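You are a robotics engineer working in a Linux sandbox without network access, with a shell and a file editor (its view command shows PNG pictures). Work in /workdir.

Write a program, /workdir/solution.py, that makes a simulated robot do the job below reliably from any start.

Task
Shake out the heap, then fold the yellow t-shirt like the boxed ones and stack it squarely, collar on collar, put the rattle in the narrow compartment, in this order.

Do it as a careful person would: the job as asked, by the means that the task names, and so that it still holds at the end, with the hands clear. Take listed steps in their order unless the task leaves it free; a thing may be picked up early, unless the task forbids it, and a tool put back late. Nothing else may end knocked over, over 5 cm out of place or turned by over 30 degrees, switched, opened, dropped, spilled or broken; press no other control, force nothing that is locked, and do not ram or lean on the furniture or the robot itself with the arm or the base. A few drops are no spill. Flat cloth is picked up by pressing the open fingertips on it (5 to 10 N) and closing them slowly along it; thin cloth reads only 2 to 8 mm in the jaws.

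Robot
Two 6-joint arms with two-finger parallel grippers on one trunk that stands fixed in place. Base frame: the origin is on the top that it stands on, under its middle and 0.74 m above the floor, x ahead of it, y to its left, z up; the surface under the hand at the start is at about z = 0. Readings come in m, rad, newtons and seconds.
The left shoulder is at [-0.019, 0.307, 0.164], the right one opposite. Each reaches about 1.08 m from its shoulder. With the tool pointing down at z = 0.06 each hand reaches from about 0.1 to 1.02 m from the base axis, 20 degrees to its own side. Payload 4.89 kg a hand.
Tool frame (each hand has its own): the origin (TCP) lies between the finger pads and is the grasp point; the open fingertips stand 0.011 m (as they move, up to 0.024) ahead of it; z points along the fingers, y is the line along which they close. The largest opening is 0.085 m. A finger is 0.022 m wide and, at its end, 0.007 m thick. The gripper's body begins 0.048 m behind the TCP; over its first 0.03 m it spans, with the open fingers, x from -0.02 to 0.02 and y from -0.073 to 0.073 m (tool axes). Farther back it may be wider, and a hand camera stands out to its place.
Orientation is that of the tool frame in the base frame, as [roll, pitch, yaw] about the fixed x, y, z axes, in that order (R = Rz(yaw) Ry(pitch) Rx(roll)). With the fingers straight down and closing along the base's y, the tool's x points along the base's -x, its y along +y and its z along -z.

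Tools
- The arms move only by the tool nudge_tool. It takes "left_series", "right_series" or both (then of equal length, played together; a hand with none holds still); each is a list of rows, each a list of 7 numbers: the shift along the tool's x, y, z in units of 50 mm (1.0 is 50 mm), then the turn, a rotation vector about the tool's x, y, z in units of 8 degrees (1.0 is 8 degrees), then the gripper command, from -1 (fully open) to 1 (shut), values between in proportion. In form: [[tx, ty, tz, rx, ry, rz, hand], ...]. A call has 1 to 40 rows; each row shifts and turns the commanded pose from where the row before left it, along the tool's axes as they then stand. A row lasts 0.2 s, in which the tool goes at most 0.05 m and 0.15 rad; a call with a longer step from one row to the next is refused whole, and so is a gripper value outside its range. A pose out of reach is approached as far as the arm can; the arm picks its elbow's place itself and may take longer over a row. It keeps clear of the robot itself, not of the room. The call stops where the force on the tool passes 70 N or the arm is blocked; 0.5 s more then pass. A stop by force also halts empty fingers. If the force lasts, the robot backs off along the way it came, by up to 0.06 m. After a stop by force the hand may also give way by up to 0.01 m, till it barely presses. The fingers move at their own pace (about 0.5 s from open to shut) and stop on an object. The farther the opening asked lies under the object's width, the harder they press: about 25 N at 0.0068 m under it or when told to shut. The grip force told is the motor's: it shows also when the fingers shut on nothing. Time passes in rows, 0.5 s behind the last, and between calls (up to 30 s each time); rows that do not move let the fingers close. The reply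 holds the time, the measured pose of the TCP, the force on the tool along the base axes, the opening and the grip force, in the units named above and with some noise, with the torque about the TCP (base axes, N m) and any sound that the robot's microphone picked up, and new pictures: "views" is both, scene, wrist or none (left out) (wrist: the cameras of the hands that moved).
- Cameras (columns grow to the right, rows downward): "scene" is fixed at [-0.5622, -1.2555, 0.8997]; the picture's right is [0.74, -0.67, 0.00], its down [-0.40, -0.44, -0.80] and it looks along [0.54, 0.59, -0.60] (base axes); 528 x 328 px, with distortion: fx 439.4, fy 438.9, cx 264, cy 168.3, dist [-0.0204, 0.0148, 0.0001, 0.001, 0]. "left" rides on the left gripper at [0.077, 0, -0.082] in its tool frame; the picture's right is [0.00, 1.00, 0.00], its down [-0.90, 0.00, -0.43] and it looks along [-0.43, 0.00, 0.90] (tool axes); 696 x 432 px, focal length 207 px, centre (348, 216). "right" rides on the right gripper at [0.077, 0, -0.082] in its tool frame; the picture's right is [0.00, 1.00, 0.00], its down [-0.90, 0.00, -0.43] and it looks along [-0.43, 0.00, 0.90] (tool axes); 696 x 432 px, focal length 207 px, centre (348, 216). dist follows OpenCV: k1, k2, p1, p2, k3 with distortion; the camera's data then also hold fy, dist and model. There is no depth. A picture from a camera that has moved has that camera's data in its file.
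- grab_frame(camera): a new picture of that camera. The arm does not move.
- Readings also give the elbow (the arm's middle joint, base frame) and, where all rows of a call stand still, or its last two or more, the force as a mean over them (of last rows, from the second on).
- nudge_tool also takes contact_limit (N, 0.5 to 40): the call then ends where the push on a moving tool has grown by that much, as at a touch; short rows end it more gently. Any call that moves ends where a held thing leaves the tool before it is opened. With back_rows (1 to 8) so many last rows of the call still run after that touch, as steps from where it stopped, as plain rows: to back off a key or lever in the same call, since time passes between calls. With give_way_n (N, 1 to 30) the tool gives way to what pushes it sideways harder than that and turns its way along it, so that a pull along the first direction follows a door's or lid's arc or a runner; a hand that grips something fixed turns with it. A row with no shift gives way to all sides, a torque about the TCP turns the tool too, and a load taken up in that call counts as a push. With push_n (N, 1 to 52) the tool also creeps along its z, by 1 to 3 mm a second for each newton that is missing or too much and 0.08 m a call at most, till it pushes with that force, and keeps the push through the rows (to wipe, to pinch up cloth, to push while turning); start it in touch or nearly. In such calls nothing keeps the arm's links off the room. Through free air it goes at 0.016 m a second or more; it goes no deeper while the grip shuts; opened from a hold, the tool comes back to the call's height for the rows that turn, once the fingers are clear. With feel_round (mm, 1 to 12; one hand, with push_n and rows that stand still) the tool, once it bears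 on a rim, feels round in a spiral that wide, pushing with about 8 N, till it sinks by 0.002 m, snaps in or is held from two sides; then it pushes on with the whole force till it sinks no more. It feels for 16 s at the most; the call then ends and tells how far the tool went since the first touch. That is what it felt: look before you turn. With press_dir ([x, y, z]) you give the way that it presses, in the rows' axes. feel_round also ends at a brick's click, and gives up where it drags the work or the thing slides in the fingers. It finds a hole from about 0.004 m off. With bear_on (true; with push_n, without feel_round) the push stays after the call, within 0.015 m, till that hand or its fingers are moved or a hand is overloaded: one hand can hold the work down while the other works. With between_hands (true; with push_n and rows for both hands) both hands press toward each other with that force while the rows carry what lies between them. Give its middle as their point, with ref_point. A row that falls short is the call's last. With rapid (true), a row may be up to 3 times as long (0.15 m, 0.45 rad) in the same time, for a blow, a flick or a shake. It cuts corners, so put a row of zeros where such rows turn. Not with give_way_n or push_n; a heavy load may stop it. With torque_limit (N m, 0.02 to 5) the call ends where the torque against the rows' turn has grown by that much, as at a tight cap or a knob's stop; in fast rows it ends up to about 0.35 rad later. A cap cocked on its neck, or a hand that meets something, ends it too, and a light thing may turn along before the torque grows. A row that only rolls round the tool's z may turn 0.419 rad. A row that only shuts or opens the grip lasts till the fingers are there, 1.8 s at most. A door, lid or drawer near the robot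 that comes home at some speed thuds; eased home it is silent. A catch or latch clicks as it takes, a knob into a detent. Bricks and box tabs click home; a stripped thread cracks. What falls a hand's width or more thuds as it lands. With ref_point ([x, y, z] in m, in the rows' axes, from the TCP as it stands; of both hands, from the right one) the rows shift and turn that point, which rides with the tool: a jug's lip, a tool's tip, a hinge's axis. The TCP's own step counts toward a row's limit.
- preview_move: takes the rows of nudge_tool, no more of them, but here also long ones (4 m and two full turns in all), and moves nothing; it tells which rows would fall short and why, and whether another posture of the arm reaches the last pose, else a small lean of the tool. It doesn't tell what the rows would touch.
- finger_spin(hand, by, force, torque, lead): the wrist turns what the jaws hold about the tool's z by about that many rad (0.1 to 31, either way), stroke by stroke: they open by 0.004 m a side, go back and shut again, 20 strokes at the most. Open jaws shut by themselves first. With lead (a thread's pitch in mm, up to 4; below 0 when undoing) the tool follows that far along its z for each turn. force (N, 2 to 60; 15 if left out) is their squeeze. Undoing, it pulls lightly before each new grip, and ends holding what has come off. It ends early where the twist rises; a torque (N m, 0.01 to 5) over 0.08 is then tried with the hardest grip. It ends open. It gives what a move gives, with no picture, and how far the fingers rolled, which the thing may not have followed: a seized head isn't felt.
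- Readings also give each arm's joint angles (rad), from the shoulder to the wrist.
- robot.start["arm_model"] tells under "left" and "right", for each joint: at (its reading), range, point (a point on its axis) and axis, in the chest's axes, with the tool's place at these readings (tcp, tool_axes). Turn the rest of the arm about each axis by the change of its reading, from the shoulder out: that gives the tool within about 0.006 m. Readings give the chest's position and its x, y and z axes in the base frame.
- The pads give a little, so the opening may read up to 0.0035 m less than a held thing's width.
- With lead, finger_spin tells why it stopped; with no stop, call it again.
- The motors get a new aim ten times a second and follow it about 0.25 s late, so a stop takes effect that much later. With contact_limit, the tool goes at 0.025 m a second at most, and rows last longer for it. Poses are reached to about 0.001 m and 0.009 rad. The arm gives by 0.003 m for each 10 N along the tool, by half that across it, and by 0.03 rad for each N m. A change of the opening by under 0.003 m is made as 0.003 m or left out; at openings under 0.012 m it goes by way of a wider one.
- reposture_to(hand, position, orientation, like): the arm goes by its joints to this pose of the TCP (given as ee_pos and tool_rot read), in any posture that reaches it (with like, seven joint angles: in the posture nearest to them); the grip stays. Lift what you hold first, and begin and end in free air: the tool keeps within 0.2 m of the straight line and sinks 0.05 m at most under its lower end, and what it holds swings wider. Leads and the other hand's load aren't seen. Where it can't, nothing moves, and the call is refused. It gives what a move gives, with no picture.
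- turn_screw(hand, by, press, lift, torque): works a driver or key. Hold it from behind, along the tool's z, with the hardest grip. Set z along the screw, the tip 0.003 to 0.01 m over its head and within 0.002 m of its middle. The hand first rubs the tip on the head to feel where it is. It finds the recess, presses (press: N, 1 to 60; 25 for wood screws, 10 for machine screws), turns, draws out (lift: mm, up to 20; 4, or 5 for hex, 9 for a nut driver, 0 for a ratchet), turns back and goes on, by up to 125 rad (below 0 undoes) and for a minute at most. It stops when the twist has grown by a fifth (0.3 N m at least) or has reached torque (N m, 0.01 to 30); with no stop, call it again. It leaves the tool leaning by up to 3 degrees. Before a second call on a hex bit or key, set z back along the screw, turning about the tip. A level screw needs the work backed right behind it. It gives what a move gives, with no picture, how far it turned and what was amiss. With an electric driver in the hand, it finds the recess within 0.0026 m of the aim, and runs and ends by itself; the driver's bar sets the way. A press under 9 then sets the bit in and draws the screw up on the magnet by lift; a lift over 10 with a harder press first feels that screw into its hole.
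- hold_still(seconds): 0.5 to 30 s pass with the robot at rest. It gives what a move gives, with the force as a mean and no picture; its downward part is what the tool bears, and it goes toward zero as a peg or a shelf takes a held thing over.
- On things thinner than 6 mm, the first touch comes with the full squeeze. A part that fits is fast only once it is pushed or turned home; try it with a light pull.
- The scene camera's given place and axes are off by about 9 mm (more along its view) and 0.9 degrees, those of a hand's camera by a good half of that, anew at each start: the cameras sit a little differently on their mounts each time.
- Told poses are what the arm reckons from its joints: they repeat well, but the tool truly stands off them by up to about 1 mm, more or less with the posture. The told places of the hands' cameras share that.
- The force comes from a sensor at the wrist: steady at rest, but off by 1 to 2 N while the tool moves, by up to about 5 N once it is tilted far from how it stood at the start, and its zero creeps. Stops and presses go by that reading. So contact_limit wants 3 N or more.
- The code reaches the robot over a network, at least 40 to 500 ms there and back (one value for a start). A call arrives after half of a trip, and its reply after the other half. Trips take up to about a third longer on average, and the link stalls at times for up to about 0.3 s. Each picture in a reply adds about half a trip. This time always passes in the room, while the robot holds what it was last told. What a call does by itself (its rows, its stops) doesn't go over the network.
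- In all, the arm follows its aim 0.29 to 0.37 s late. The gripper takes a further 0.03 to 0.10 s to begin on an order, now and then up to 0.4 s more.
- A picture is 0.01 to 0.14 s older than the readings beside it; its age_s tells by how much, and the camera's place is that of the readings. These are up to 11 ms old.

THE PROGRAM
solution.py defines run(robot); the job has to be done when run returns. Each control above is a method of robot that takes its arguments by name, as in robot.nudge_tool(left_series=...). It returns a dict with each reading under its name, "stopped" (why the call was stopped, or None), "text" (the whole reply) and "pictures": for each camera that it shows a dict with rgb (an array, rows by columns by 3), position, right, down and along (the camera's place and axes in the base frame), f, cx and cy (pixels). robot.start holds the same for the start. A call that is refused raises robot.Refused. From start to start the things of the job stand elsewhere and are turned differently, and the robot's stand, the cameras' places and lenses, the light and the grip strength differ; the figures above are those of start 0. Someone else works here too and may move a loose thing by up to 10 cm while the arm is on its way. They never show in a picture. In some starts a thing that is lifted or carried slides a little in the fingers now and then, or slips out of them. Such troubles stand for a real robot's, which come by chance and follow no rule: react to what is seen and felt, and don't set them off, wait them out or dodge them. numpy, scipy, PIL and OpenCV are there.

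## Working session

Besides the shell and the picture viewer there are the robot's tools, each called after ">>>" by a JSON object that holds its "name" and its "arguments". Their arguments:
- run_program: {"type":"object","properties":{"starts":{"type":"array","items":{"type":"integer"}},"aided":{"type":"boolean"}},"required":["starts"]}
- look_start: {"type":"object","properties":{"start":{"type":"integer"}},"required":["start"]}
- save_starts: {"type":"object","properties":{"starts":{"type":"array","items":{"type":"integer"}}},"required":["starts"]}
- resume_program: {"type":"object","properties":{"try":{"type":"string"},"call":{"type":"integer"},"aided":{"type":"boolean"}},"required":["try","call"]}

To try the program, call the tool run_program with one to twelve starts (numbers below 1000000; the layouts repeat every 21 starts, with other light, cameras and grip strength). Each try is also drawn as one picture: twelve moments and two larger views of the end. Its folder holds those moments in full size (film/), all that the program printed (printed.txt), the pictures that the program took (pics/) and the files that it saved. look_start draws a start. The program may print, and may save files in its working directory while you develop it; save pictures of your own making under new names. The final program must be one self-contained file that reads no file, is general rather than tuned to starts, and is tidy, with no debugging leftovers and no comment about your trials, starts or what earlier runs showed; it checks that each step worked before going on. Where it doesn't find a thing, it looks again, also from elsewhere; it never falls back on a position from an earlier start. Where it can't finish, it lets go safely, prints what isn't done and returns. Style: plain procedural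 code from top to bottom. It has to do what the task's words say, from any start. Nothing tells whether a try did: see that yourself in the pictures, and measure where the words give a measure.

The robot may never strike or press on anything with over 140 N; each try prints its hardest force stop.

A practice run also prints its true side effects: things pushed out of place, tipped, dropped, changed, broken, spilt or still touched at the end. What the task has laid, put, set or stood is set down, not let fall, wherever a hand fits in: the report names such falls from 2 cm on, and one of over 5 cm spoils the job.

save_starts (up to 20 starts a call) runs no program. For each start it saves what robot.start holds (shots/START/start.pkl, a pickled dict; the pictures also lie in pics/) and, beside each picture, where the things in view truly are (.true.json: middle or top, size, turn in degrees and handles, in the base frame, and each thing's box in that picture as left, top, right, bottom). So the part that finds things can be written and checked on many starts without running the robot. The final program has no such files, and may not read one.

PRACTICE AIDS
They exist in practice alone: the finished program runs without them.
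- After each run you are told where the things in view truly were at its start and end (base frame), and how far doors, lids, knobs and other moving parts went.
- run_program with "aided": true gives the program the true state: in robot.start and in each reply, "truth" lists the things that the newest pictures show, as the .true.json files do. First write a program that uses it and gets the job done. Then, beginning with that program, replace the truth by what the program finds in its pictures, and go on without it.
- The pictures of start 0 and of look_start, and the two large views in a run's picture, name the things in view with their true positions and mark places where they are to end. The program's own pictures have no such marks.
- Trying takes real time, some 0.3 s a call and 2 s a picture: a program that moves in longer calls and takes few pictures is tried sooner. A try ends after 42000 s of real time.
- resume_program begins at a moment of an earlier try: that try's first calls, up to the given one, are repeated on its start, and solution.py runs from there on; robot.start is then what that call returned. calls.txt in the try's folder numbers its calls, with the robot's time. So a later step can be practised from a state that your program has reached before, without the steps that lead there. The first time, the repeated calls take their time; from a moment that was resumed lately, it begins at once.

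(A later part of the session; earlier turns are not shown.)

```bash
cd /workdir; cat src/b_see.py
```

```text
# ---------------------------------------------------------------- pictures

def project(picture, points):
    ray = np.asarray(points, float) - picture["position"]
    depth = np.maximum(ray @ picture["along"], 1e-3)
    return np.stack([picture["cx"] + picture["f"] * (ray @ picture["right"]) / depth,
                     picture["cy"] + picture["f"] * (ray @ picture["down"]) / depth], -1)


def remounted(picture, error):
    """The picture with its camera shifted and turned by an error of the mount, given in the camera's axes."""
    axes = np.array([picture["right"], picture["down"], picture["along"]], float)
    right, down, ahead = turn(error[3:]).T @ axes
    return {**picture, "position": picture["position"] + error[:3] @ axes, "right": right, "down": down, "along": ahead}


def expected_marks(picture, hand):
    """Where the open fingers should show: the columns of their inner corners, then the rows of their tips."""
    tcp, axes = S["tool"][hand]
    corners = np.array([(x, side * WIDE / 2, 0.010) for x in (-0.011, 0.009) for side in (-1, 1)])
    pixels = project(picture, tcp + corners @ axes.T)
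    return np.r_[pixels[:2, 0], pixels[2:, 1]]


def finger_marks(rgb, expected):
    """Where the open fingers do show, or None if they don't stand out."""
    marks = np.zeros(4)
    for i, inward in enumerate((1, -1)):
        column, row = int(expected[i]) - 55, int(expected[i + 2]) - 45
        patch = rgb[row:row + 105, column:column + 110].max(2).astype(np.float32)[:, ::inward]
        patch = cv2.resize(patch, None, fx=4, fy=4, interpolation=cv2.INTER_LINEAR)
        dark, light = np.percentile(patch, 3), np.median(patch[:, -100:])
        finger = largest_part(patch < dark + 0.4 * (light - dark))
        if light < 1.6 * dark or not finger.any():
            return None
        top = np.flatnonzero(finger.any(1))[0]
        inner = np.flatnonzero(finger[top:top + 140].any(0))[-1] + 1
        marks[i], marks[i + 2] = column + 55 + inward * (inner / 4 - 55), row + top / 4
    return marks if abs(marks[2] - marks[3]) < 4 and np.abs(marks - expected).max() < 32 else None


def take_picture(hand):
    """A picture from an open hand. The fingers in it tell how the camera truly sits on its mount."""
    picture = dict(S["robot"].grab_frame(camera=hand)["pictures"][hand])
    marks = finger_marks(picture["rgb"], expected_marks(picture, hand))
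    if marks is not None:
        S["marks"][hand].append(marks)
    if S["marks"][hand]:
        seen, spread = np.median(S["marks"][hand], axis=0), np.repeat([0.004, 0.006], 3)
        error = least_squares(lambda e: np.r_[2 * (expected_marks(remounted(picture, e * spread), hand) - seen), e],
                              np.zeros(6), diff_step=1e-3).x
        picture = remounted(picture, error * spread)
    left, right, _, tip = expected_marks(picture, hand)
    row, column = np.indices(picture["rgb"].shape[:2])
    outside = np.maximum(np.maximum(left - column, column - right) - 25, 0)
    free = (row < tip - 5 + 0.55 * outside) | ((column > left + 5) & (column < right - 5) & (row < tip + 85))
    free = cv2.distanceTransform(np.pad(free, 1).astype(np.uint8), cv2.DIST_L2, 3)[1:-1, 1:-1]
    picture.update(free=np.clip((free - 1) / 15, 0, 1), cx=picture["cx"] - 0.5, cy=picture["cy"] - 0.5)
    return picture


def look_from(poses):
    travel(poses)
    return [take_picture(hand) for hand in poses]


def from_above(picture, image, area, z):
    """An image as it would show from straight above on the level z: rows run along x, columns along y."""
    x, y = np.meshgrid(np.arange(area[0], area[2], PIXEL), np.arange(area[1], area[3], PIXEL), indexing="ij")
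    pixels = project(picture, np.stack([x, y, np.full_like(x, z)], -1)).clip(-10, 5000).astype(np.float32)
    return cv2.remap(image.astype(np.float32), pixels[..., 0], pixels[..., 1], cv2.INTER_LINEAR)


def blend(pictures, images, area, z):
    """One view from above out of several; the camera that stands nearest over a place counts most."""
    total, weights = 0, 0
    x, y = np.meshgrid(np.arange(area[0], area[2], PIXEL), np.arange(area[1], area[3], PIXEL), indexing="ij")
    for picture, image in zip(pictures, images):
        off = np.hypot(x - picture["position"][0], y - picture["position"][1])
        weight = from_above(picture, picture["free"], area, z) * np.exp(-np.minimum(off, 0.8) / 0.04)
        total, weights = total + from_above(picture, image, area, z) * weight, weights + weight
    return total / (weights + 1e-20), weights > 1e-12


def log_colours(picture, blur=0.7):
    return np.moveaxis(np.log(cv2.GaussianBlur(picture["rgb"].astype(np.float32), (0, 0), blur) + 6), 2, 0)


def largest_part(mask):
    count, labels, stats, _ = cv2.connectedComponentsWithStats(mask.astype(np.uint8))
    return labels == 1 + stats[1:, 4].argmax() if count > 1 else np.zeros(mask.shape, bool)


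def opened(mask, size):
    return cv2.morphologyEx(mask.astype(np.uint8), cv2.MORPH_OPEN, np.ones((size, size), np.uint8)) > 0


def places(mask, area):
    return np.argwhere(mask) * PIXEL + area[:2]


def resample(points, step=0.003):
    """Even steps round a closed line, counterclockwise, and the outward normal at each."""
    if np.sum(points[:, 0] * np.roll(points[:, 1], -1) - points[:, 1] * np.roll(points[:, 0], -1)) < 0:
        points = points[::-1]
    closed = np.vstack([points, points[:1]])
    length = np.r_[0, np.cumsum(np.linalg.norm(np.diff(closed, axis=0), axis=1))]
    points = np.stack([np.interp(np.arange(0, length[-1], step), length, closed[:, k]) for k in (0, 1)], 1)
    tangent = np.roll(points, -1, 0) - np.roll(points, 1, 0)
    return points, np.c_[tangent[:, 1], -tangent[:, 0]] / (np.linalg.norm(tangent, axis=1, keepdims=True) + 1e-9)


def shape_of(mask, area):
    """The largest patch of a mask, holes filled: its mask, the points inside it, its outline and normals."""
    contours = cv2.findContours(largest_part(mask).astype(np.uint8), cv2.RETR_EXTERNAL, cv2.CHAIN_APPROX_NONE)[0]
    if not contours or len(contours[0]) < 20:
        return None
    filled = cv2.drawContours(np.zeros(mask.shape, np.uint8), contours, 0, 1, -1) > 0
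    line, normals = resample(gaussian_filter1d(contours[0][:, 0, ::-1] * PIXEL + area[:2], 1.2, axis=0, mode="wrap"))
    return {"mask": filled, "area": area, "inside": places(filled, area)[::7], "size": filled.sum() * PIXEL ** 2,
            "outline": line + normals * PIXEL / 2, "normals": normals}


def covers(shape, points):
    index = np.round((np.asarray(points) - shape["area"][:2]) / PIXEL).astype(int)
    index = np.clip(index, 0, np.array(shape["mask"].shape) - 1)
    return shape["mask"][index[..., 0], index[..., 1]]


def find_wall(picture):
    """The x at which the table meets the wall ahead: the sharpest straight drop in the wood's colour."""
    area = (0.58, -0.40, 0.86, 0.40)
    red, green, blue = log_colours(picture)
    warmth = from_above(picture, red - blue + 0.5 * green, area, 0.0)
    seen = from_above(picture, picture["free"], area, 0.0) > 0.5
    drop = np.ma.masked_array(warmth[:-4] - warmth[4:], ~(seen[:-4] & seen[4:]))
    drop = np.where(drop.count(1) > 60, np.ma.median(drop, axis=1).filled(0), 0)
    sharp = drop - gaussian_filter1d(drop, 8)
    return area[0] + (sharp.argmax() + 2) * PIXEL if sharp.max() > 0.02 else None


def yellowness(picture):
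    """About 0 on the table and 1 on the yellow cloth, whatever the light and the camera's cast."""
    red, green, blue = log_colours(picture)
    lit = (red > np.log(45)) & (picture["free"] > 0)
    tint = 2 * green - red - blue
    tint = tint - np.percentile(tint[lit & (red > np.median(red[lit]))], 35)
    core = largest_part(opened((tint > 0.35) & lit & (red > green), 3))
    return np.where(lit, tint / (np.median(tint[core]) if core.sum() > 100 else 0.5), 0).clip(-1, 1.2)


def find_cloth(pictures, z=0.005):
    """The yellow cloth as seen from above, or None; "whole" tells that all of its rim was in view."""
    area = (-0.10, -1.0, S["wall"] - 0.004, 0.56)
    yellow, seen = blend(pictures, [yellowness(picture) for picture in pictures], area, z)
    cloth = shape_of(opened(yellow > 0.55, 3), area)
    if cloth is None or cloth["size"] < 0.008:
        return None
    cloth["whole"] = seen[cv2.dilate(cloth["mask"].astype(np.uint8), np.ones((7, 7), np.uint8)) > 0].all()
    colours = [log_colours(picture) for picture in pictures]
    redness = blend(pictures, [red - green for red, green, _ in colours], area, z)[0]
    inner = opened(cv2.erode(cloth["mask"].astype(np.uint8), np.ones((7, 7), np.uint8)), 3)
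    cloth["print"] = places(opened(inner & (redness > np.median(redness[cloth["mask"]]) + 0.2), 2), area)
    return cloth


# ---------------------------------------------------------------- reading the shirt

# Half of a flat t-shirt's outline: u runs from the collar to the hem, v to the side; with each stretch's name and weight.
PATTERN = [(0.012, 0.0, "collar", 3), (0.009, 0.030, "collar", 3), (0.0, 0.050, "collar", 3),
           (0.011, 0.058, "shoulder", 2), (0.044, 0.133, "sleeve", 1.5), (0.075, 0.190, "sleeve", 1.5),
           (0.120, 0.245, "cuff", 1.5), (0.196, 0.187, "cuff", 1.5), (0.176, 0.153, "side", 0.7),
           (0.430, 0.154, "hem", 0.7), (0.430, 0.0, "hem", 0.7)]
LENGTH, HALF_WIDTH = PATTERN[-2][:2]


def pattern():
    """The whole outline in even steps, with the normal, name and weight of each point."""
    half = np.array([corner[:2] for corner in PATTERN])
    points, normals = resample(np.vstack([half, half[-2:0:-1] * (1, -1)]))
    fine = np.vstack([np.linspace(a, b, 50, endpoint=False) for a, b in zip(half, half[1:])])
    stretch = cKDTree(fine).query(np.c_[points[:, 0], np.abs(points[:, 1])])[1] // 50
    return points, normals, np.array([PATTERN[i][2] for i in stretch]), np.array([PATTERN[i][3] for i in stretch])


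def on_shirt(shirt, u, v):
    return shirt["origin"] + np.multiply.outer(u, shirt["axis"]) + np.multiply.outer(v, across(shirt["axis"]))


def in_shirt(shirt, points):
    return (np.asarray(points) - shirt["origin"]) @ np.c_[shirt["axis"], across(shirt["axis"])]


def settle_pattern(cloth, tree, shirt, points, normals, weights):
    """Slides the pattern onto the stretches of the outline near it; tells how well each of its points matches."""
    for reach in (0.010, 0.008, 0.006, 0.005, 0.005, 0.004, 0.004, 0.004):
        here = on_shirt(shirt, *points.T)
        facing = on_shirt(shirt, *normals.T) - shirt["origin"]
        distance, nearest = tree.query(np.c_[here, 0.012 * facing])
        normal = cloth["normals"][nearest]
        gap = np.sum((cloth["outline"][nearest] - here) * normal, 1)
        weight = np.sqrt(weights) * np.exp(-0.25 * (distance / (reach + 0.003)) ** 2)
        centre = np.average(here, axis=0, weights=weight + 1e-9)
        arms = np.c_[normal, np.sum(across((here - centre).T).T * normal, 1)] * weight[:, None]
        step = np.linalg.solve(arms.T @ arms + np.diag([0.3, 0.3, 0.003]), arms.T @ (gap * weight))
        swing = turn([0, 0, step[2]])[:2, :2]
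        shirt = {"origin": centre + step[:2] + swing @ (shirt["origin"] - centre), "axis": swing @ shirt["axis"]}
    return shirt, np.exp(-0.5 * (distance / 0.008) ** 4)


def read_shirt(cloth):
    """Where the shirt's pattern fits the outline best, and how much of each of its stretches shows there."""
    points, normals, names, weights = pattern()
    rim, rim_normals = cloth["outline"], cloth["normals"]
    low, guesses = rim.min(0) - 0.5, []
    for angle in range(0, 360, 4):
        axes = np.array([along(angle), across(along(angle))])
        i, j = np.nonzero(normals @ axes @ rim_normals.T > 0.96)
        cell = ((rim[j] - (points @ axes)[i] - low) / 0.006).astype(int).clip(0, 299)
        votes = np.bincount(cell @ (300, 1), weights[i], 90000).reshape(300, 300)
        votes = cv2.GaussianBlur(votes, (0, 0), 0.9)
        peak = np.unravel_index(votes.argmax(), votes.shape)
        guesses.append((votes[peak], {"origin": low + (np.array(peak) + 0.5) * 0.006, "axis": axes[0]}))
    tree, best = cKDTree(np.c_[rim, 0.012 * rim_normals]), None
    flat = cv2.fillPoly(np.zeros((300, 300), np.uint8), [np.int32((points[:, ::-1] + 0.5) / 0.004)], 1)
    flat = cv2.dilate(flat, np.ones((5, 5), np.uint8))
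    for _, guess in sorted(guesses, key=lambda pair: -pair[0])[:24]:
        shirt, match = settle_pattern(cloth, tree, guess, points, normals, weights)
        cell = ((in_shirt(shirt, cloth["inside"]) + 0.5) / 0.004).astype(int).clip(0, 299)
        shirt["astray"] = cloth["size"] * np.mean(flat[cell[:, 0], cell[:, 1]] == 0)
        shirt["score"] = 0.003 * match @ weights - 20 * shirt["astray"]
        shirt["shows"] = {name: [match[(names == name) & (points[:, 1] * side > 0)].mean() for side in (-1, 1)]
                          for name in set(names)}
        if best is None or shirt["score"] > best["score"]:
            best = shirt
    best["front_up"] = len(cloth["print"]) * PIXEL ** 2 > 0.00005
    return best


def tip_of(cloth, point):
    """The place to pinch a tip of the outline, and the heading from it into the cloth."""
    distance = np.linalg.norm(cloth["inside"] - point, axis=1)
    place = cloth["inside"][distance < 0.037].mean(0)
    return place, heading(cloth["inside"][distance < 0.09].mean(0) - place)


def loose_ends(cloth):
    """The outline's tips, first those that stick out most and so have least of the cloth on them."""
    crowd = cKDTree(cloth["inside"]).query_ball_point(cloth["outline"], 0.045, return_length=True)
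    ends = []
    for point in cloth["outline"][np.argsort(crowd)]:
        if all(np.linalg.norm(point - end) > 0.06 for end in ends):
            ends.append(point)
    return ends[:6]


def far_ends(cloth):
    rim = cloth["outline"]
    apart = np.linalg.norm(rim[:, None] - rim[None], axis=2)
    return rim[list(np.unravel_index(apart.argmax(), apart.shape))]


def rectangle(shape, axis):
    """A folded shirt as a rectangle: origin in the middle of one end, axis about as given, length and width."""
    rim, normals = shape["outline"], shape["normals"]
    for _ in range(3):
        u, slopes = rim @ axis, []
        middle = np.abs(u - (u.min() + u.max()) / 2) < 0.36 * np.ptp(u)
        sides = [middle & (normals @ across(axis) * side > 0.8) for side in (-1, 1)]
        if min(side.sum() for side in sides) < 8:
            break
        slopes = [np.polyfit(u[side], rim[side] @ across(axis), 1)[0] for side in sides]
        axis = unit(axis + np.mean(slopes) * across(axis))
    u, v = rim @ axis, rim @ across(axis)
    low, high = [np.median(v[side]) for side in sides] if slopes else (v.min(), v.max())
    end = np.median(np.sort(u)[-int(0.6 * (high - low) / 0.003):])
    return {"origin": u.min() * axis + (low + high) / 2 * across(axis), "axis": axis,
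            "length": end - u.min(), "width": high - low}


ROUNDING = 0.006    # the shaded rim of a boxed shirt, which does not show its colour


def find_pile(pictures):
    """The top shirt in the box, as a rectangle whose origin is at the collar, with its height; or None."""
    area = (-0.10, -1.05, 0.60, -0.40)
    colours = [log_colours(picture) for picture in pictures]
    redness = [(red - green).clip(0, 0.9) * (red > np.log(35)) for red, green, _ in colours]
    rough = shape_of(opened(blend(pictures, redness, area, 0.045)[0] > 0.6, 5), area)
    if rough is None or rough["size"] < 0.02:
        return None
    area = (*(rough["outline"].min(0) - 0.03), *(rough["outline"].max(0) + 0.03))
    levels = np.arange(0.015, 0.09, 0.002)
    unlike = [np.std([from_above(*pair, area, z) > 0.55 for pair in zip(pictures, redness)], axis=0).sum() for z in levels]
    top = levels[np.argmin(gaussian_filter1d(unlike, 1))]
    shape = shape_of(opened(blend(pictures, redness, area, top)[0] > 0.5, 5), area)
    corners = cv2.boxPoints(cv2.minAreaRect(shape["outline"].astype(np.float32)))
    axis = unit(max(corners[1] - corners[0], corners[2] - corners[1], key=np.linalg.norm))
    u = shape["inside"] @ axis
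    if np.sum(u < u.min() + 0.02) > np.sum(u > u.max() - 0.02):
        axis = -axis
    pile = rectangle(shape, axis)
    return {"origin": on_shirt(pile, -ROUNDING, 0.0), "axis": pile["axis"], "top": top + 0.01,
            "length": pile["length"] + 2 * ROUNDING, "width": pile["width"] + 2 * ROUNDING}


# ---------------------------------------------------------------- the rattle and its compartment

BALL, BALLS_APART = 0.031, 0.078


def find_compartment(picture, pile):
    """The free floor of the narrow compartment behind the pile: its middle, long axis and length; or None."""
    seed = on_shirt(pile, pile["length"] + 0.062, 0.0)
    area = (*(seed - 0.2), *(seed + 0.2))
    red, green, blue = [from_above(picture, colour, area, 0.004) for colour in log_colours(picture)]
    near = np.abs(in_shirt({**pile, "origin": seed}, places(np.ones(red.shape, bool), area))).reshape(*red.shape, 2)
    sample = (near[..., 0] < 0.012) & (near[..., 1] < 0.07)
    off = [colour - np.median(colour[sample]) for colour in (red - blue, red - green, green)]
    floor = (np.abs(off[0]) < 0.16) & (np.abs(off[1]) < 0.1) & (off[2] > -0.7) & (near[..., 0] < 0.05)
    shape = shape_of(opened(floor & (from_above(picture, picture["free"], area, 0.004) > 0.2), 5), area)
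    if shape is None:
        return None
    corners = cv2.boxPoints(cv2.minAreaRect(shape["outline"].astype(np.float32)))
    axis = unit(max(corners[1] - corners[0], corners[2] - corners[1], key=np.linalg.norm))
    u, v = (places(shape["mask"], area) @ np.c_[axis, across(axis)]).T
    counts, edges = np.histogram(u, np.arange(u.min(), u.max() + 0.006, 0.006))
    free = edges[np.flatnonzero(largest_part(counts[None] > 0.75 * np.percentile(counts, 75)))] + 0.003
    middle = free.mean() * axis + v[(u > free[0]) & (u < free[-1])].mean() * across(axis)
    fits = 0.13 < np.ptp(free) < 0.3 and 0.04 < counts.max() * PIXEL ** 2 / 0.006 < 0.1
    return {"middle": middle, "axis": axis, "length": np.ptp(free)} if fits else None


def ball_rays(picture, mask):
    """The direction to each round patch of a mask, and how far a ball that looks so large would be."""
    disc = cv2.getStructuringElement(cv2.MORPH_ELLIPSE, (7, 7))
    patches = cv2.morphologyEx((mask & (picture["free"] > 0)).astype(np.uint8), cv2.MORPH_OPEN, disc)
    _, _, stats, centres = cv2.connectedComponentsWithStats(patches)
    rays = []
    for (_, _, width, height, size), (column, row) in zip(stats[1:], centres[1:]):
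        ray = picture["along"] + ((column - picture["cx"]) * np.array(picture["right"])
                                  + (row - picture["cy"]) * np.array(picture["down"])) / picture["f"]
        if size > 30 and size > 0.5 * width * height and ray[2] < -0.2:
            rays.append((unit(ray), picture["f"] * BALL * np.linalg.norm(ray) ** 1.5 / np.sqrt(size * 4 / np.pi)))
    return rays


def find_rattle(picture):
    """The rattle's middle (x, y, z) and long axis, from its red and its blue ball; or None."""
    red, green, blue = log_colours(picture)
    rosy, warm = [tint - np.median(tint[picture["free"] > 0]) for tint in (red + blue - 2 * green, red - green)]
    best = (0.85, None)
    for red_ray, red_range in ball_rays(picture, (rosy > 0.25) & (warm > 0.15) & (red > np.log(45))):
        for blue_ray, blue_range in ball_rays(picture, (warm < -0.25) & (green > np.log(35))):
            camera = np.array(picture["position"])
            drop = BALLS_APART / (np.linalg.norm(red_ray / red_ray[2] - blue_ray / blue_ray[2]) + 1e-6)
            z = camera[2] - drop
            if not -0.02 < z < 0.13:
                continue
            level = z if z > 0.055 else BALL / 2
            ends = [camera + ray * (level - camera[2]) / ray[2] for ray in (red_ray, blue_ray)]
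            misfit = 10 * abs(z - level) + sum(abs(np.log(np.linalg.norm(end - camera) / far))
                                               for end, far in zip(ends, (red_range, blue_range)))
            if misfit < best[0]:
                best = (misfit, {"middle": (ends[0] + ends[1]) / 2, "axis": unit((ends[1] - ends[0])[:2])})
    return best[1]
```

```bash
cd /workdir; cat src/c_do.py
```

```text
# ---------------------------------------------------------------- looking for things

OVER_MIDDLE = {hand: at((0.43, MIDDLE + 0.14 * SIDE[hand]), 0.29, -90 * SIDE[hand], (0, 0), WIDE) for hand in HANDS}
OVER_SIDES = {"left": at((0.43, 0.27), 0.29, 0, (0, 0), WIDE), "right": at((0.46, -0.62), 0.29, 0, (0, 0), WIDE)}


def look_at(place, height=0.22):
    """A picture from right over a place, by the hand on its side."""
    hand = "left" if place[1] > MIDDLE + 0.12 else "right"
    for yaw in (0, -90 * SIDE[hand]):
        pose = at(np.minimum(place + 0.02 * along(yaw), (S["wall"] - 0.12, 0.36)), height, yaw, -6 * along(yaw), WIDE)
        if route({hand: pose}):
            return look_from({hand: pose})
    return []


def see_cloth(pictures=None, z=0.005):
    """Looks for the yellow cloth, from more and more places till all of it is in view."""
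    pictures = pictures or look_from(OVER_MIDDLE)
    cloth = find_cloth(pictures, z)
    if cloth is None:
        pictures += look_from(OVER_SIDES) + look_from(OVER_MIDDLE)
        cloth = find_cloth(pictures, z)
    if cloth is None:
        raise Trouble("the yellow shirt is not in sight")
    if not cloth["whole"]:
        cloth = find_cloth(pictures + look_at(cloth["inside"].mean(0), 0.29), z) or cloth
    return cloth


def see_pile():
    place = np.array([0.22, -0.74])
    for _ in range(3):
        pictures = []
        for shift in (-0.06, 0.06):
            pictures += look_from({"right": at(place + (0.09, shift), 0.25, 0, (-20, 0), WIDE)})
        pile = find_pile(pictures)
        if pile is None:
            place = place + (0.08, 0.08)
            continue
        return pile
    raise Trouble("the boxed shirts are not in sight")


# ---------------------------------------------------------------- pinching cloth

PRESS = -0.003      # where the fingertips are sent to press on cloth


def yaws_for(hand, closing, swing=0.0):
    """The yaws that close along a heading, first the one that turns the camera away from the other hand."""
    best = -45 * SIDE[hand] - swing
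    first = best + wrap(closing - 90 - best, 180)
    return [first, first - 180 * np.sign(first - best or 1)]


def first_clear(plans):
    """Of several plans, each with "spots" to go down on and a "path" to follow from there, one that is clear."""
    best = None
    for plan in plans:
        hover = {hand: spot + at(z=0.025, xy=0, yaw=0, lean=0, grip=0, pace=0) for hand, spot in plan["spots"].items()}
        down = {hand: [np.r_[spot[:7], 0.013]] for hand, spot in plan["spots"].items()}
        found = route(hover, chain(down, plan["path"]))
        if found and (best is None or found[1] > best["room"] + 0.002):
            best = {**plan, "way": chain(found[0], down), "room": found[1]}
        if best and best["room"] > 0.008:
            break
    if best is None:
        raise Trouble("no clear way to take hold of the cloth")
    return best


def press(plan):
    """Brings the open fingertips down on the plan's spots, till they press gently."""
    move(plan["way"])
    for _ in range(3):
        push = {hand: S["force"][hand][2] for hand in plan["spots"]}
        wrong = {hand: [at(z=S["pose"][hand][2] + (force - 8) * 0.0004)] for hand, force in push.items()
                 if not 2.5 < force < 17}
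        if not wrong:
            return
        move(wrong)


def closing(plan):
    """The rows that close the pressing fingers along the cloth; "drift" moves a hand on meanwhile."""
    path = {}
    for hand in plan["spots"]:
        pose, drift = S["pose"][hand], np.asarray(plan.get("drift", {}).get(hand, (0.0, 0.0)))
        path[hand] = [at(pose[:2] + drift * i / 4, pose[2] + 0.0006 * i, pose[3] + 0.7 * (i % 2), grip=pose[6] * (1 - i / 4))
                      for i in range(1, 5)] + [at(z=pose[2] + 0.006)]
    return path


def holding(hands):
    return all(S["width"][hand] > 0.0012 for hand in hands)


def letting_go(place, z, sweep=(0.0, 0.0)):
    """Opens the fingers over a place; a sweep brushes the edge that they held flat."""
    return [at(place + np.multiply(sweep, part), z + rise, grip=opening)
            for part, rise, opening in ((0, 0.003, 0.02), (0.5, 0.005, 0.03), (1, 0.006, 0.035))] + [at(z=z + 0.02), at(z=0.13)]


def shaking(hands, z):
    return {hand: [at(z=height, pace=0.14) for height in (z + 0.11, z + 0.11, z, z) * 2] for hand in hands}


# ---------------------------------------------------------------- shaking out

def hanging(hand, yaw):
    return at((0.35, MIDDLE + 0.25 * SIDE[hand]), 0.46, yaw)


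def drawing_out(hand, yaw):
    """Lays what hangs from one hand on the table, drawn out toward that hand's side."""
    side = SIDE[hand]
    end = np.array([0.42, MIDDLE + 0.24 * side])
    return [at((0.325, MIDDLE - 0.19 * side), 0.44, yaw), at(end - (0, 0.06 * side), 0.03), at(end, 0.008), *letting_go(end, 0.008)]


def set_down():
    """Lays down what the hands still hold and leaves them open and clear. Tells whether it was drawn out by one hand."""
    S["pose"].update({hand: measured_pose(hand) for hand in HANDS})
    holders = [hand for hand in HANDS if S["squeeze"][hand] > 3 and holding([hand])]
    if len(holders) == 1:
        hand, other = holders[0], HANDS[holders[0] == "left"]
        for yaw in (S["pose"][hand][3], 0):
            path = chain({other: [at(z=max(S["pose"][other][2], 0.13), grip=WIDE), REST[other]]},
                         {hand: [at(z=max(S["pose"][hand][2], 0.25)), at((0.35, MIDDLE + 0.25 * SIDE[hand]), 0.3, yaw, (0, 0)),
                                 hanging(hand, yaw)] + drawing_out(hand, yaw)})
            if clearance(path) > 0.002:
                move(path)
                return True
    if holders:
        move({hand: [at(z=0.02 if abs(S["pose"][hand][1]) < 0.45 else 0.08)] for hand in holders})
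    move({hand: [at(grip=max(S["pose"][hand][6], 0.04)), at(z=max(S["pose"][hand][2], 0.13))] for hand in HANDS})
    return False


def shake_by_one_end(cloth):
    """Lifts the cloth by a loose end, shakes it, and draws it out along the table."""
    def plans():
        ends = loose_ends(cloth)
        for end in sorted(ends[:3], key=lambda end: np.linalg.norm(end - (0.35, MIDDLE))) + ends[3:]:
            place, inward = tip_of(cloth, end)
            for hand in HANDS[::-1] if place[1] < 0.15 else HANDS:
                swing = wrap(-165 * SIDE[hand] - inward)
                for yaw in sorted(yaws_for(hand, inward + 90), key=lambda yaw: abs(wrap(yaw + swing))):
                    held = wrap(yaw + swing + 90 * SIDE[hand]) - 90 * SIDE[hand]
                    lift = [at(z=0.03), at(((place[0] + 0.70) / 3, place[1] - 0.08 * SIDE[hand]), 0.28, (yaw + held) / 2),
                            hanging(hand, held)]
                    yield {"spots": {hand: at(place, PRESS, yaw, (0, 0), 0.045)}, "hand": hand, "lift": lift, "held": held,
                           "path": chain({hand: lift}, shaking([hand], 0.46), {hand: drawing_out(hand, held)})}

    plan = first_clear(plans())
    hand = plan["hand"]
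    press(plan)
    move(chain(closing(plan), {hand: plan["lift"]}))
    if not holding([hand]):
        raise Trouble("the pinch came up empty")
    move(shaking([hand], 0.46), rapid=True)
    move({hand: drawing_out(hand, plan["held"])})


def side_by_side(x, apart, z, yaws, lean=0.0, pace=0.047):
    return {hand: [at((x, MIDDLE + SIDE[hand] * apart / 2), z, yaws[hand], (lean, 0), pace=pace)] for hand in HANDS}


def laying(way, apart, hang, yaws, lean, twist, sweep):
    """Lays what hangs from both hands on the table, moving away from the robot (way 1) or toward it (-1)."""
    far = min(S["wall"] - 0.125, 0.605)
    first, last = (0.19, far) if way > 0 else (far + 0.03 + 0.0006 * lean, 0.245 if apart < 0.33 else 0.30)
    level = {hand: yaws[hand] - way * SIDE[hand] * twist for hand in HANDS}
    down = side_by_side(last, apart, 0.007, level, pace=0.028)
    return chain(side_by_side(first, apart, hang, yaws, lean), side_by_side(last - 0.05 * way, apart, 0.03, yaws), down,
                 {hand: letting_go(down[hand][0][:2], 0.007, (way * sweep, 0)) for hand in HANDS})


def shake_by_two(grips, hang, way_for, longest=None, twist=0.0, sweep=0.0):
    """Lifts the cloth by two grips (place, closing heading, opening), shakes it and lays it down.

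    With longest, the hands first part by up to that much, till they feel the cloth taut between them.
    A twist turns the cloth outside the hands toward the side that will lie on top.
    """
    def plans():
        for left, right in sorted((grips, grips[::-1]), key=lambda pair: pair[1][0][1] - pair[0][0][1]):
            grip, line = {"left": left, "right": right}, left[0] - right[0]
            swing, middle = wrap(90 - heading(line)), (left[0] + right[0]) / 2
            if abs(swing) > 115:
                continue
            way = way_for(swing)
            apart = min(np.linalg.norm(line) + 0.003, 0.50)
            options = {hand: yaws_for(hand, grip[hand][1], swing) for hand in HANDS}
            for pick in ((0, 0), (0, 1), (1, 0)):
                yaw = {hand: options[hand][k] for hand, k in zip(HANDS, pick)}
                held = {hand: yaw[hand] + swing + way * SIDE[hand] * twist for hand in HANDS}
                halfway = {hand: [at(z=0.025), at((middle + (0.31, MIDDLE)) / 2 + SIDE[hand] * apart / 2 * along(90 - swing / 2),
                                                  0.6 * hang, held[hand] - swing / 2)] for hand in HANDS}
                lift = chain(halfway, side_by_side(0.31, apart, hang + 0.01, held))
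                for lean in (-22, -32) if way > 0 else (0, 25, 40, 52):
                    yield {"spots": {hand: at(grip[hand][0], PRESS, yaw[hand], (0, 0), grip[hand][2]) for hand in HANDS},
                           "lift": lift, "held": held, "way_to_lay": way, "lean": lean, "apart": apart,
                           "path": chain(lift, shaking(HANDS, hang + 0.01),
                                         laying(way, max(apart, (longest or 0) - 0.06), hang, held, lean, twist, sweep))}

    plan = first_clear(plans())
    apart = plan["apart"]
    press(plan)
    move(chain(closing(plan), plan["lift"]))
    if longest and holding(HANDS):
        move(side_by_side(0.31, longest, hang + 0.01, plan["held"], pace=0.004), contact_limit=3.0)
        apart = np.linalg.norm(S["pose"]["left"][:2] - S["pose"]["right"][:2]) - 0.016
    if holding(HANDS):
        move(chain(side_by_side(0.31, apart, hang + 0.01, plan["held"]), shaking(HANDS, hang + 0.01)), rapid=True)
    if not holding(HANDS):
        raise Trouble("a hand lost the cloth")
    move(laying(plan["way_to_lay"], apart, hang, plan["held"], plan["lean"], twist, sweep))


def shake_by_far_ends(cloth):
    grips = [(place, inward + 90, 0.045) for place, inward in (tip_of(cloth, end) for end in far_ends(cloth))]
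    shake_by_two(grips, 0.31, lambda swing: -1, longest=0.54)


TWIST, HOLD = 25, 0.135


def shake_by_edge(cloth, shirt, edge):
    """Shakes the shirt by its shoulders or its hem and leaves it on its front, which faces the way the hands go."""
    inward, top, twist = (1, 0.045, TWIST) if edge == "shoulders" else (-1, LENGTH, 0)
    rim, grips = in_shirt(shirt, cloth["outline"]), []
    for v in (-HOLD, HOLD):
        beside = rim[(np.abs(rim[:, 1] - v) < 0.004) & (np.abs(rim[:, 0] - top) < 0.03), 0]
        u = inward * min(inward * beside, default=inward * top) + inward * 0.0205
        grips.append((on_shirt(shirt, u, v), heading(shirt["axis"]), 0.035))
    face = inward * (1 if shirt["front_up"] else -1)
    shake_by_two(grips, 0.39, lambda swing: face * np.sign(along(heading(shirt["axis"]) + swing)[0]),
                 twist=twist, sweep=0.025 * shirt["front_up"])


def shoulders_show(cloth, shirt):
    return min(shirt["shows"]["collar"] + shirt["shows"]["shoulder"]) > 0.45 and shirt["score"] > 0.75 and cloth["size"] > 0.07


def hem_shows(shirt):
    return min(shirt["shows"]["hem"]) > 0.7 and min(shirt["shows"]["side"]) > 0.5 and shirt["astray"] < 0.002


def lies_flat(cloth, shirt):
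    body = on_shirt(shirt, *np.meshgrid(np.linspace(0.06, LENGTH - 0.025, 20), np.linspace(-0.13, 0.13, 15)))
    return shoulders_show(cloth, shirt) and covers(cloth, body).mean() > 0.985 and shirt["astray"] < 0.001


def next_hold(cloth, shirt, holds):
    """What to shake the shirt by next; a hold that has not helped twice in a row gives way to a fresh beginning."""
    if shoulders_show(cloth, shirt) and (holds[-2:] != ["shoulders"] * 2 or lies_flat(cloth, shirt)):
        return "shoulders"
    if hem_shows(shirt) and holds[-2:] != ["hem"] * 2:
        return "hem"
    return "far ends" if holds[-1:] == ["one end"] else "one end"


def shake_out(cloth):
    """Shakes the shirt till it lies flat on its front. Tells its outline and place then."""
    holds, shirt = [], read_shirt(cloth)
    for _ in range(SHAKES):
        holds.append(next_hold(cloth, shirt, holds))
        try:
            if holds[-1] == "one end":
                shake_by_one_end(cloth)
            elif holds[-1] == "far ends":
                shake_by_far_ends(cloth)
            else:
                shake_by_edge(cloth, shirt, holds[-1])
        except Trouble as trouble:
            print("Trying again:", trouble)
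            if set_down():
                holds.append("one end")
            elif holds[-1] == "one end":
                holds.pop()
        cloth = see_cloth()
        shirt = read_shirt(cloth)
        if lies_flat(cloth, shirt) and not shirt["front_up"]:
            return cloth, shirt
    raise Trouble("the shirt would not lie flat")


SHAKES = 16


# ---------------------------------------------------------------- folding

def carry_edge(grips, inward, course):
    """Pinches an edge at two grips (where the outer finger stands, opening) and takes both along a course.

    The course is made for each grip from the place that the fingers shut on: (place, height, part of the tilt, opening).
    """
    def plans():
        for tilt in FOLD_TILTS:
            for left, right in sorted((grips, grips[::-1]), key=lambda pair: pair[1][0][1] - pair[0][0][1]):
                grip, line = {"left": left, "right": right}, left[0] - right[0]
                splay = unit(across(inward) * (across(inward) @ line)) * max(0, 0.20 - np.linalg.norm(line)) * 110
                options = {hand: yaws_for(hand, heading(inward), wrap(90 - heading(line)) / 2) for hand in HANDS}
                path = {hand: [at(place, z, None, -SIDE[hand] * splay - inward * tilt * part, opening, 0.04)
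                               for place, z, part, opening in course(grip[hand][0] + inward * grip[hand][1])]
                        for hand in HANDS}
                for pick in ((0, 0), (0, 1), (1, 0)):
                    yield {"spots": {hand: at(grip[hand][0] + inward * grip[hand][1] / 2, PRESS, options[hand][k],
                                              -SIDE[hand] * splay, grip[hand][1]) for hand, k in zip(HANDS, pick)},
                           "drift": {hand: inward * grip[hand][1] / 2 for hand in HANDS}, "path": path}

    plan = first_clear(plans())
    press(plan)
    move(chain(closing(plan), {hand: plan["path"][hand][:1] for hand in HANDS}))
    if not holding(HANDS):
        raise Trouble("a pinch came up empty")
    move({hand: plan["path"][hand][1:] for hand in HANDS})


def fold_over(grips, inward, crease, landing, sweep):
    """Turns an edge over about a crease, lets go, and brushes the end of the flap flat."""
    def course(held):
        radius = (crease - held) @ inward
        end = held + inward * 2 * radius
        return [(held + inward * radius * (1 - np.cos(np.pi * part)),
                 0.008 + 0.7 * radius * np.sin(np.pi * part) + (landing - 0.008) * part, part, 0)
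                for part in np.linspace(0, 1, 7)[1:]] + [
            (end, landing, 1, 0.016), (end + inward * 0.006, landing, 0, 0.024),
            (end + inward * (0.006 + sweep) / 2, landing, 0, 0.024), (end + inward * sweep, landing, 0, 0.024), (None, 0.13, 0, 0.024)]

    carry_edge(grips, inward, course)


FOLD_TILTS = (30, 15, 0, -12)


def follow_shirt(cloth, shirt):
    """The shirt's place, found again on those stretches of the pattern that the folds have left."""
    points, normals, _, weights = pattern()
    tree = cKDTree(np.c_[cloth["outline"], 0.012 * cloth["normals"]])
    return settle_pattern(cloth, tree, shirt, points, normals, weights)[0]


def fold_side(cloth, shirt, side, crease):
    rim, grips = in_shirt(shirt, cloth["outline"]) * (1, side), []
    for stretch in (np.abs(rim[:, 0] - 0.125) < 0.02, np.abs(rim[:, 0] - (rim[:, 0].max() - 0.03)) < 0.008):
        u, v = rim[stretch][rim[stretch, 1].argmax()]
        inset, opening = (0.008, 0.032) if v > 0.18 else (0.003, 0.028)
        grips.append((on_shirt(shirt, u, side * (v - inset)), opening))
    fold_over(grips, -side * across(shirt["axis"]), on_shirt(shirt, 0.0, side * crease), 0.012, SIDE_SWEEP)


SIDE_SWEEP = 0.05


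def end_grips(cloth, shirt, inset, opening, end=1):
    """Two grips on the end that lies opposite the collar."""
    rim = in_shirt(shirt, cloth["outline"])
    return [(on_shirt(shirt, end * ((end * rim[np.abs(rim[:, 1] - v) < 0.005, 0]).max() - inset), v), opening) for v in (-0.064, 0.064)]


def fold_hem(cloth, shirt, crease):
    fold_over(end_grips(cloth, shirt, 0.004, 0.035), -shirt["axis"], on_shirt(shirt, crease, 0.0), 0.028, 0.04)


def fold_collar(cloth, shirt, crease):
    fold_over(end_grips(cloth, shirt, 0.005, 0.038, -1), shirt["axis"], on_shirt(shirt, crease, 0.0), 0.016, 0.04)


def turn_over(cloth, pack):
    """Lifts the folded shirt by its fold till it hangs, and lays it down on its other side."""
    back, hang = pack["axis"], pack["length"] - 0.02

    def course(held):
        stand = held + back * (0.02 + hang)
        end = stand - back * (hang + abs(stand[0] - np.clip(stand[0], 0.24, S["wall"] - 0.11)))
        return [(held + back * 0.01, 0.035, 0, 0), (end + back * hang, hang + 0.035, 0, 0), (None, None, 0, 0),
                (end + back * (hang - 0.02), hang, 0, 0), (end + back * 0.04, 0.045, 1, 0), (end, 0.016, 1, 0),
                (end, 0.02, 1, 0.016), (end - back * 0.004, 0.024, 1, 0.03), (end - back * 0.03, 0.04, 1, 0.03), (None, 0.13, 0, 0.03)]

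    carry_edge(end_grips(cloth, pack, -0.005, 0.035), -back, course)


# ---------------------------------------------------------------- stacking

PIVOT = 0.135       # a folded shirt that is pulled sideways by its fold swings about a point this far behind it
BITE = 0.011        # how far inside the fold the fingertips hold it


def tow(pack, stops, last_heading, floor, end_floor):
    """Takes the folded shirt by its fold and draws it along, so that its pivot passes the stops (place, hand height)."""
    start, opening, tilt = heading(pack["axis"]), 0.055, 35
    slant = np.radians(tilt)
    pivot = on_shirt(pack, pack["length"] - BITE - PIVOT, 0.0)
    course, here, facing = [(pivot, start, stops[0][1])], pivot, start
    for place, z in stops + [(None, stops[-1][1])]:
        swing = wrap((last_heading if place is None else heading(place - here)) - facing)
        if abs(swing) > 0.5:
            course += [(here, facing + part, z) for part in np.linspace(0, swing, int(abs(swing) / 15) + 2)[1:]]
        facing += swing
        if place is not None:
            here = place
            course.append((here, facing, z))
    end, ahead = here + PIVOT * along(facing), along(facing)

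    def plans():
        for yaw in yaws_for("right", start, (facing - start) / 2):
            for lean, aside in ((35, 0), (35, 12), (30, 22), (20, 30)):
                path = [at(place + PIVOT * along(way), z, yaw + way - start, -tilt * along(way), pace=0.04)
                        for place, way, z in course]
                for point in path:
                    point[4] = max(point[4], -200 * (S["wall"] - 0.09 - point[0]))
                axes = leaning(-across(ahead) * aside) @ tool_frame(at(0, 0, yaw + facing - start, -ahead * lean))[1]
                last = attitude(axes, yaw + facing - start)
                for point in path:
                    if np.linalg.norm(point[:2] - end) < 0.1:
                        point[3:6] = last[0], *last[1]
                path[-1][:2] -= ahead * SLOPE
                rest = end - ahead * EASE
                leave = [at(end, end_floor + 0.016, pace=0.02), at(rest, end_floor + 0.009), at(z=end_floor + 0.014, grip=0.016),
                         at(rest + ahead * 0.003, end_floor + 0.018, grip=0.03),
                         at(rest + ahead * 0.03, end_floor + 0.028, pace=0.015), at(z=0.15)]
                spot = at(on_shirt(pack, pack["length"] + 0.004 - np.cos(slant) * opening / 2, 0.0),
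                          floor + PRESS + np.sin(slant) * (opening / 2 + 0.007), yaw, -tilt * pack["axis"], opening)
                yield {"spots": {"right": spot}, "course": path, "leave": leave, "path": {"right": path + leave}}

    plan = first_clear(plans())
    press(plan)
    pose, shut = S["pose"]["right"], np.r_[pivot + PIVOT * pack["axis"], 0.0]
    shut[2] = pose[2] - np.sin(slant) * opening / 2 + 0.003
    move({"right": [at((pose[:3] + (shut - pose[:3]) * i / 4)[:2], pose[2] + (shut[2] - pose[2]) * i / 4,
                       pose[3] + 0.7 * (i % 2), grip=opening * (1 - i / 4)) for i in range(1, 5)]
          + [at(z=shut[2] + 0.003), plan["course"][0]]})
    if not holding(["right"]):
        raise Trouble("the pinch came up empty")
    move({"right": plan["course"][1:] + plan["leave"]})


SLOPE, EASE, OVER = 0.025, 0.008, 0.065


def stack(pack, pile):
    ahead = on_shirt(pile, -0.04 - PIVOT, 0.0)
    ahead = on_shirt(pile, -0.04 - PIVOT + max(0, ahead[0] - S["wall"] + 0.125), 0.0)
    goal = on_shirt(pile, (pile["length"] + pack["length"]) / 2 - BITE - PIVOT + EASE / 2, 0.0)
    over = pile["top"] + OVER
    tow(pack, [(ahead + (-0.02, 0.26), 0.035), (ahead, over), (goal, over)], heading(pile["axis"]), 0.0, pile["top"])
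```

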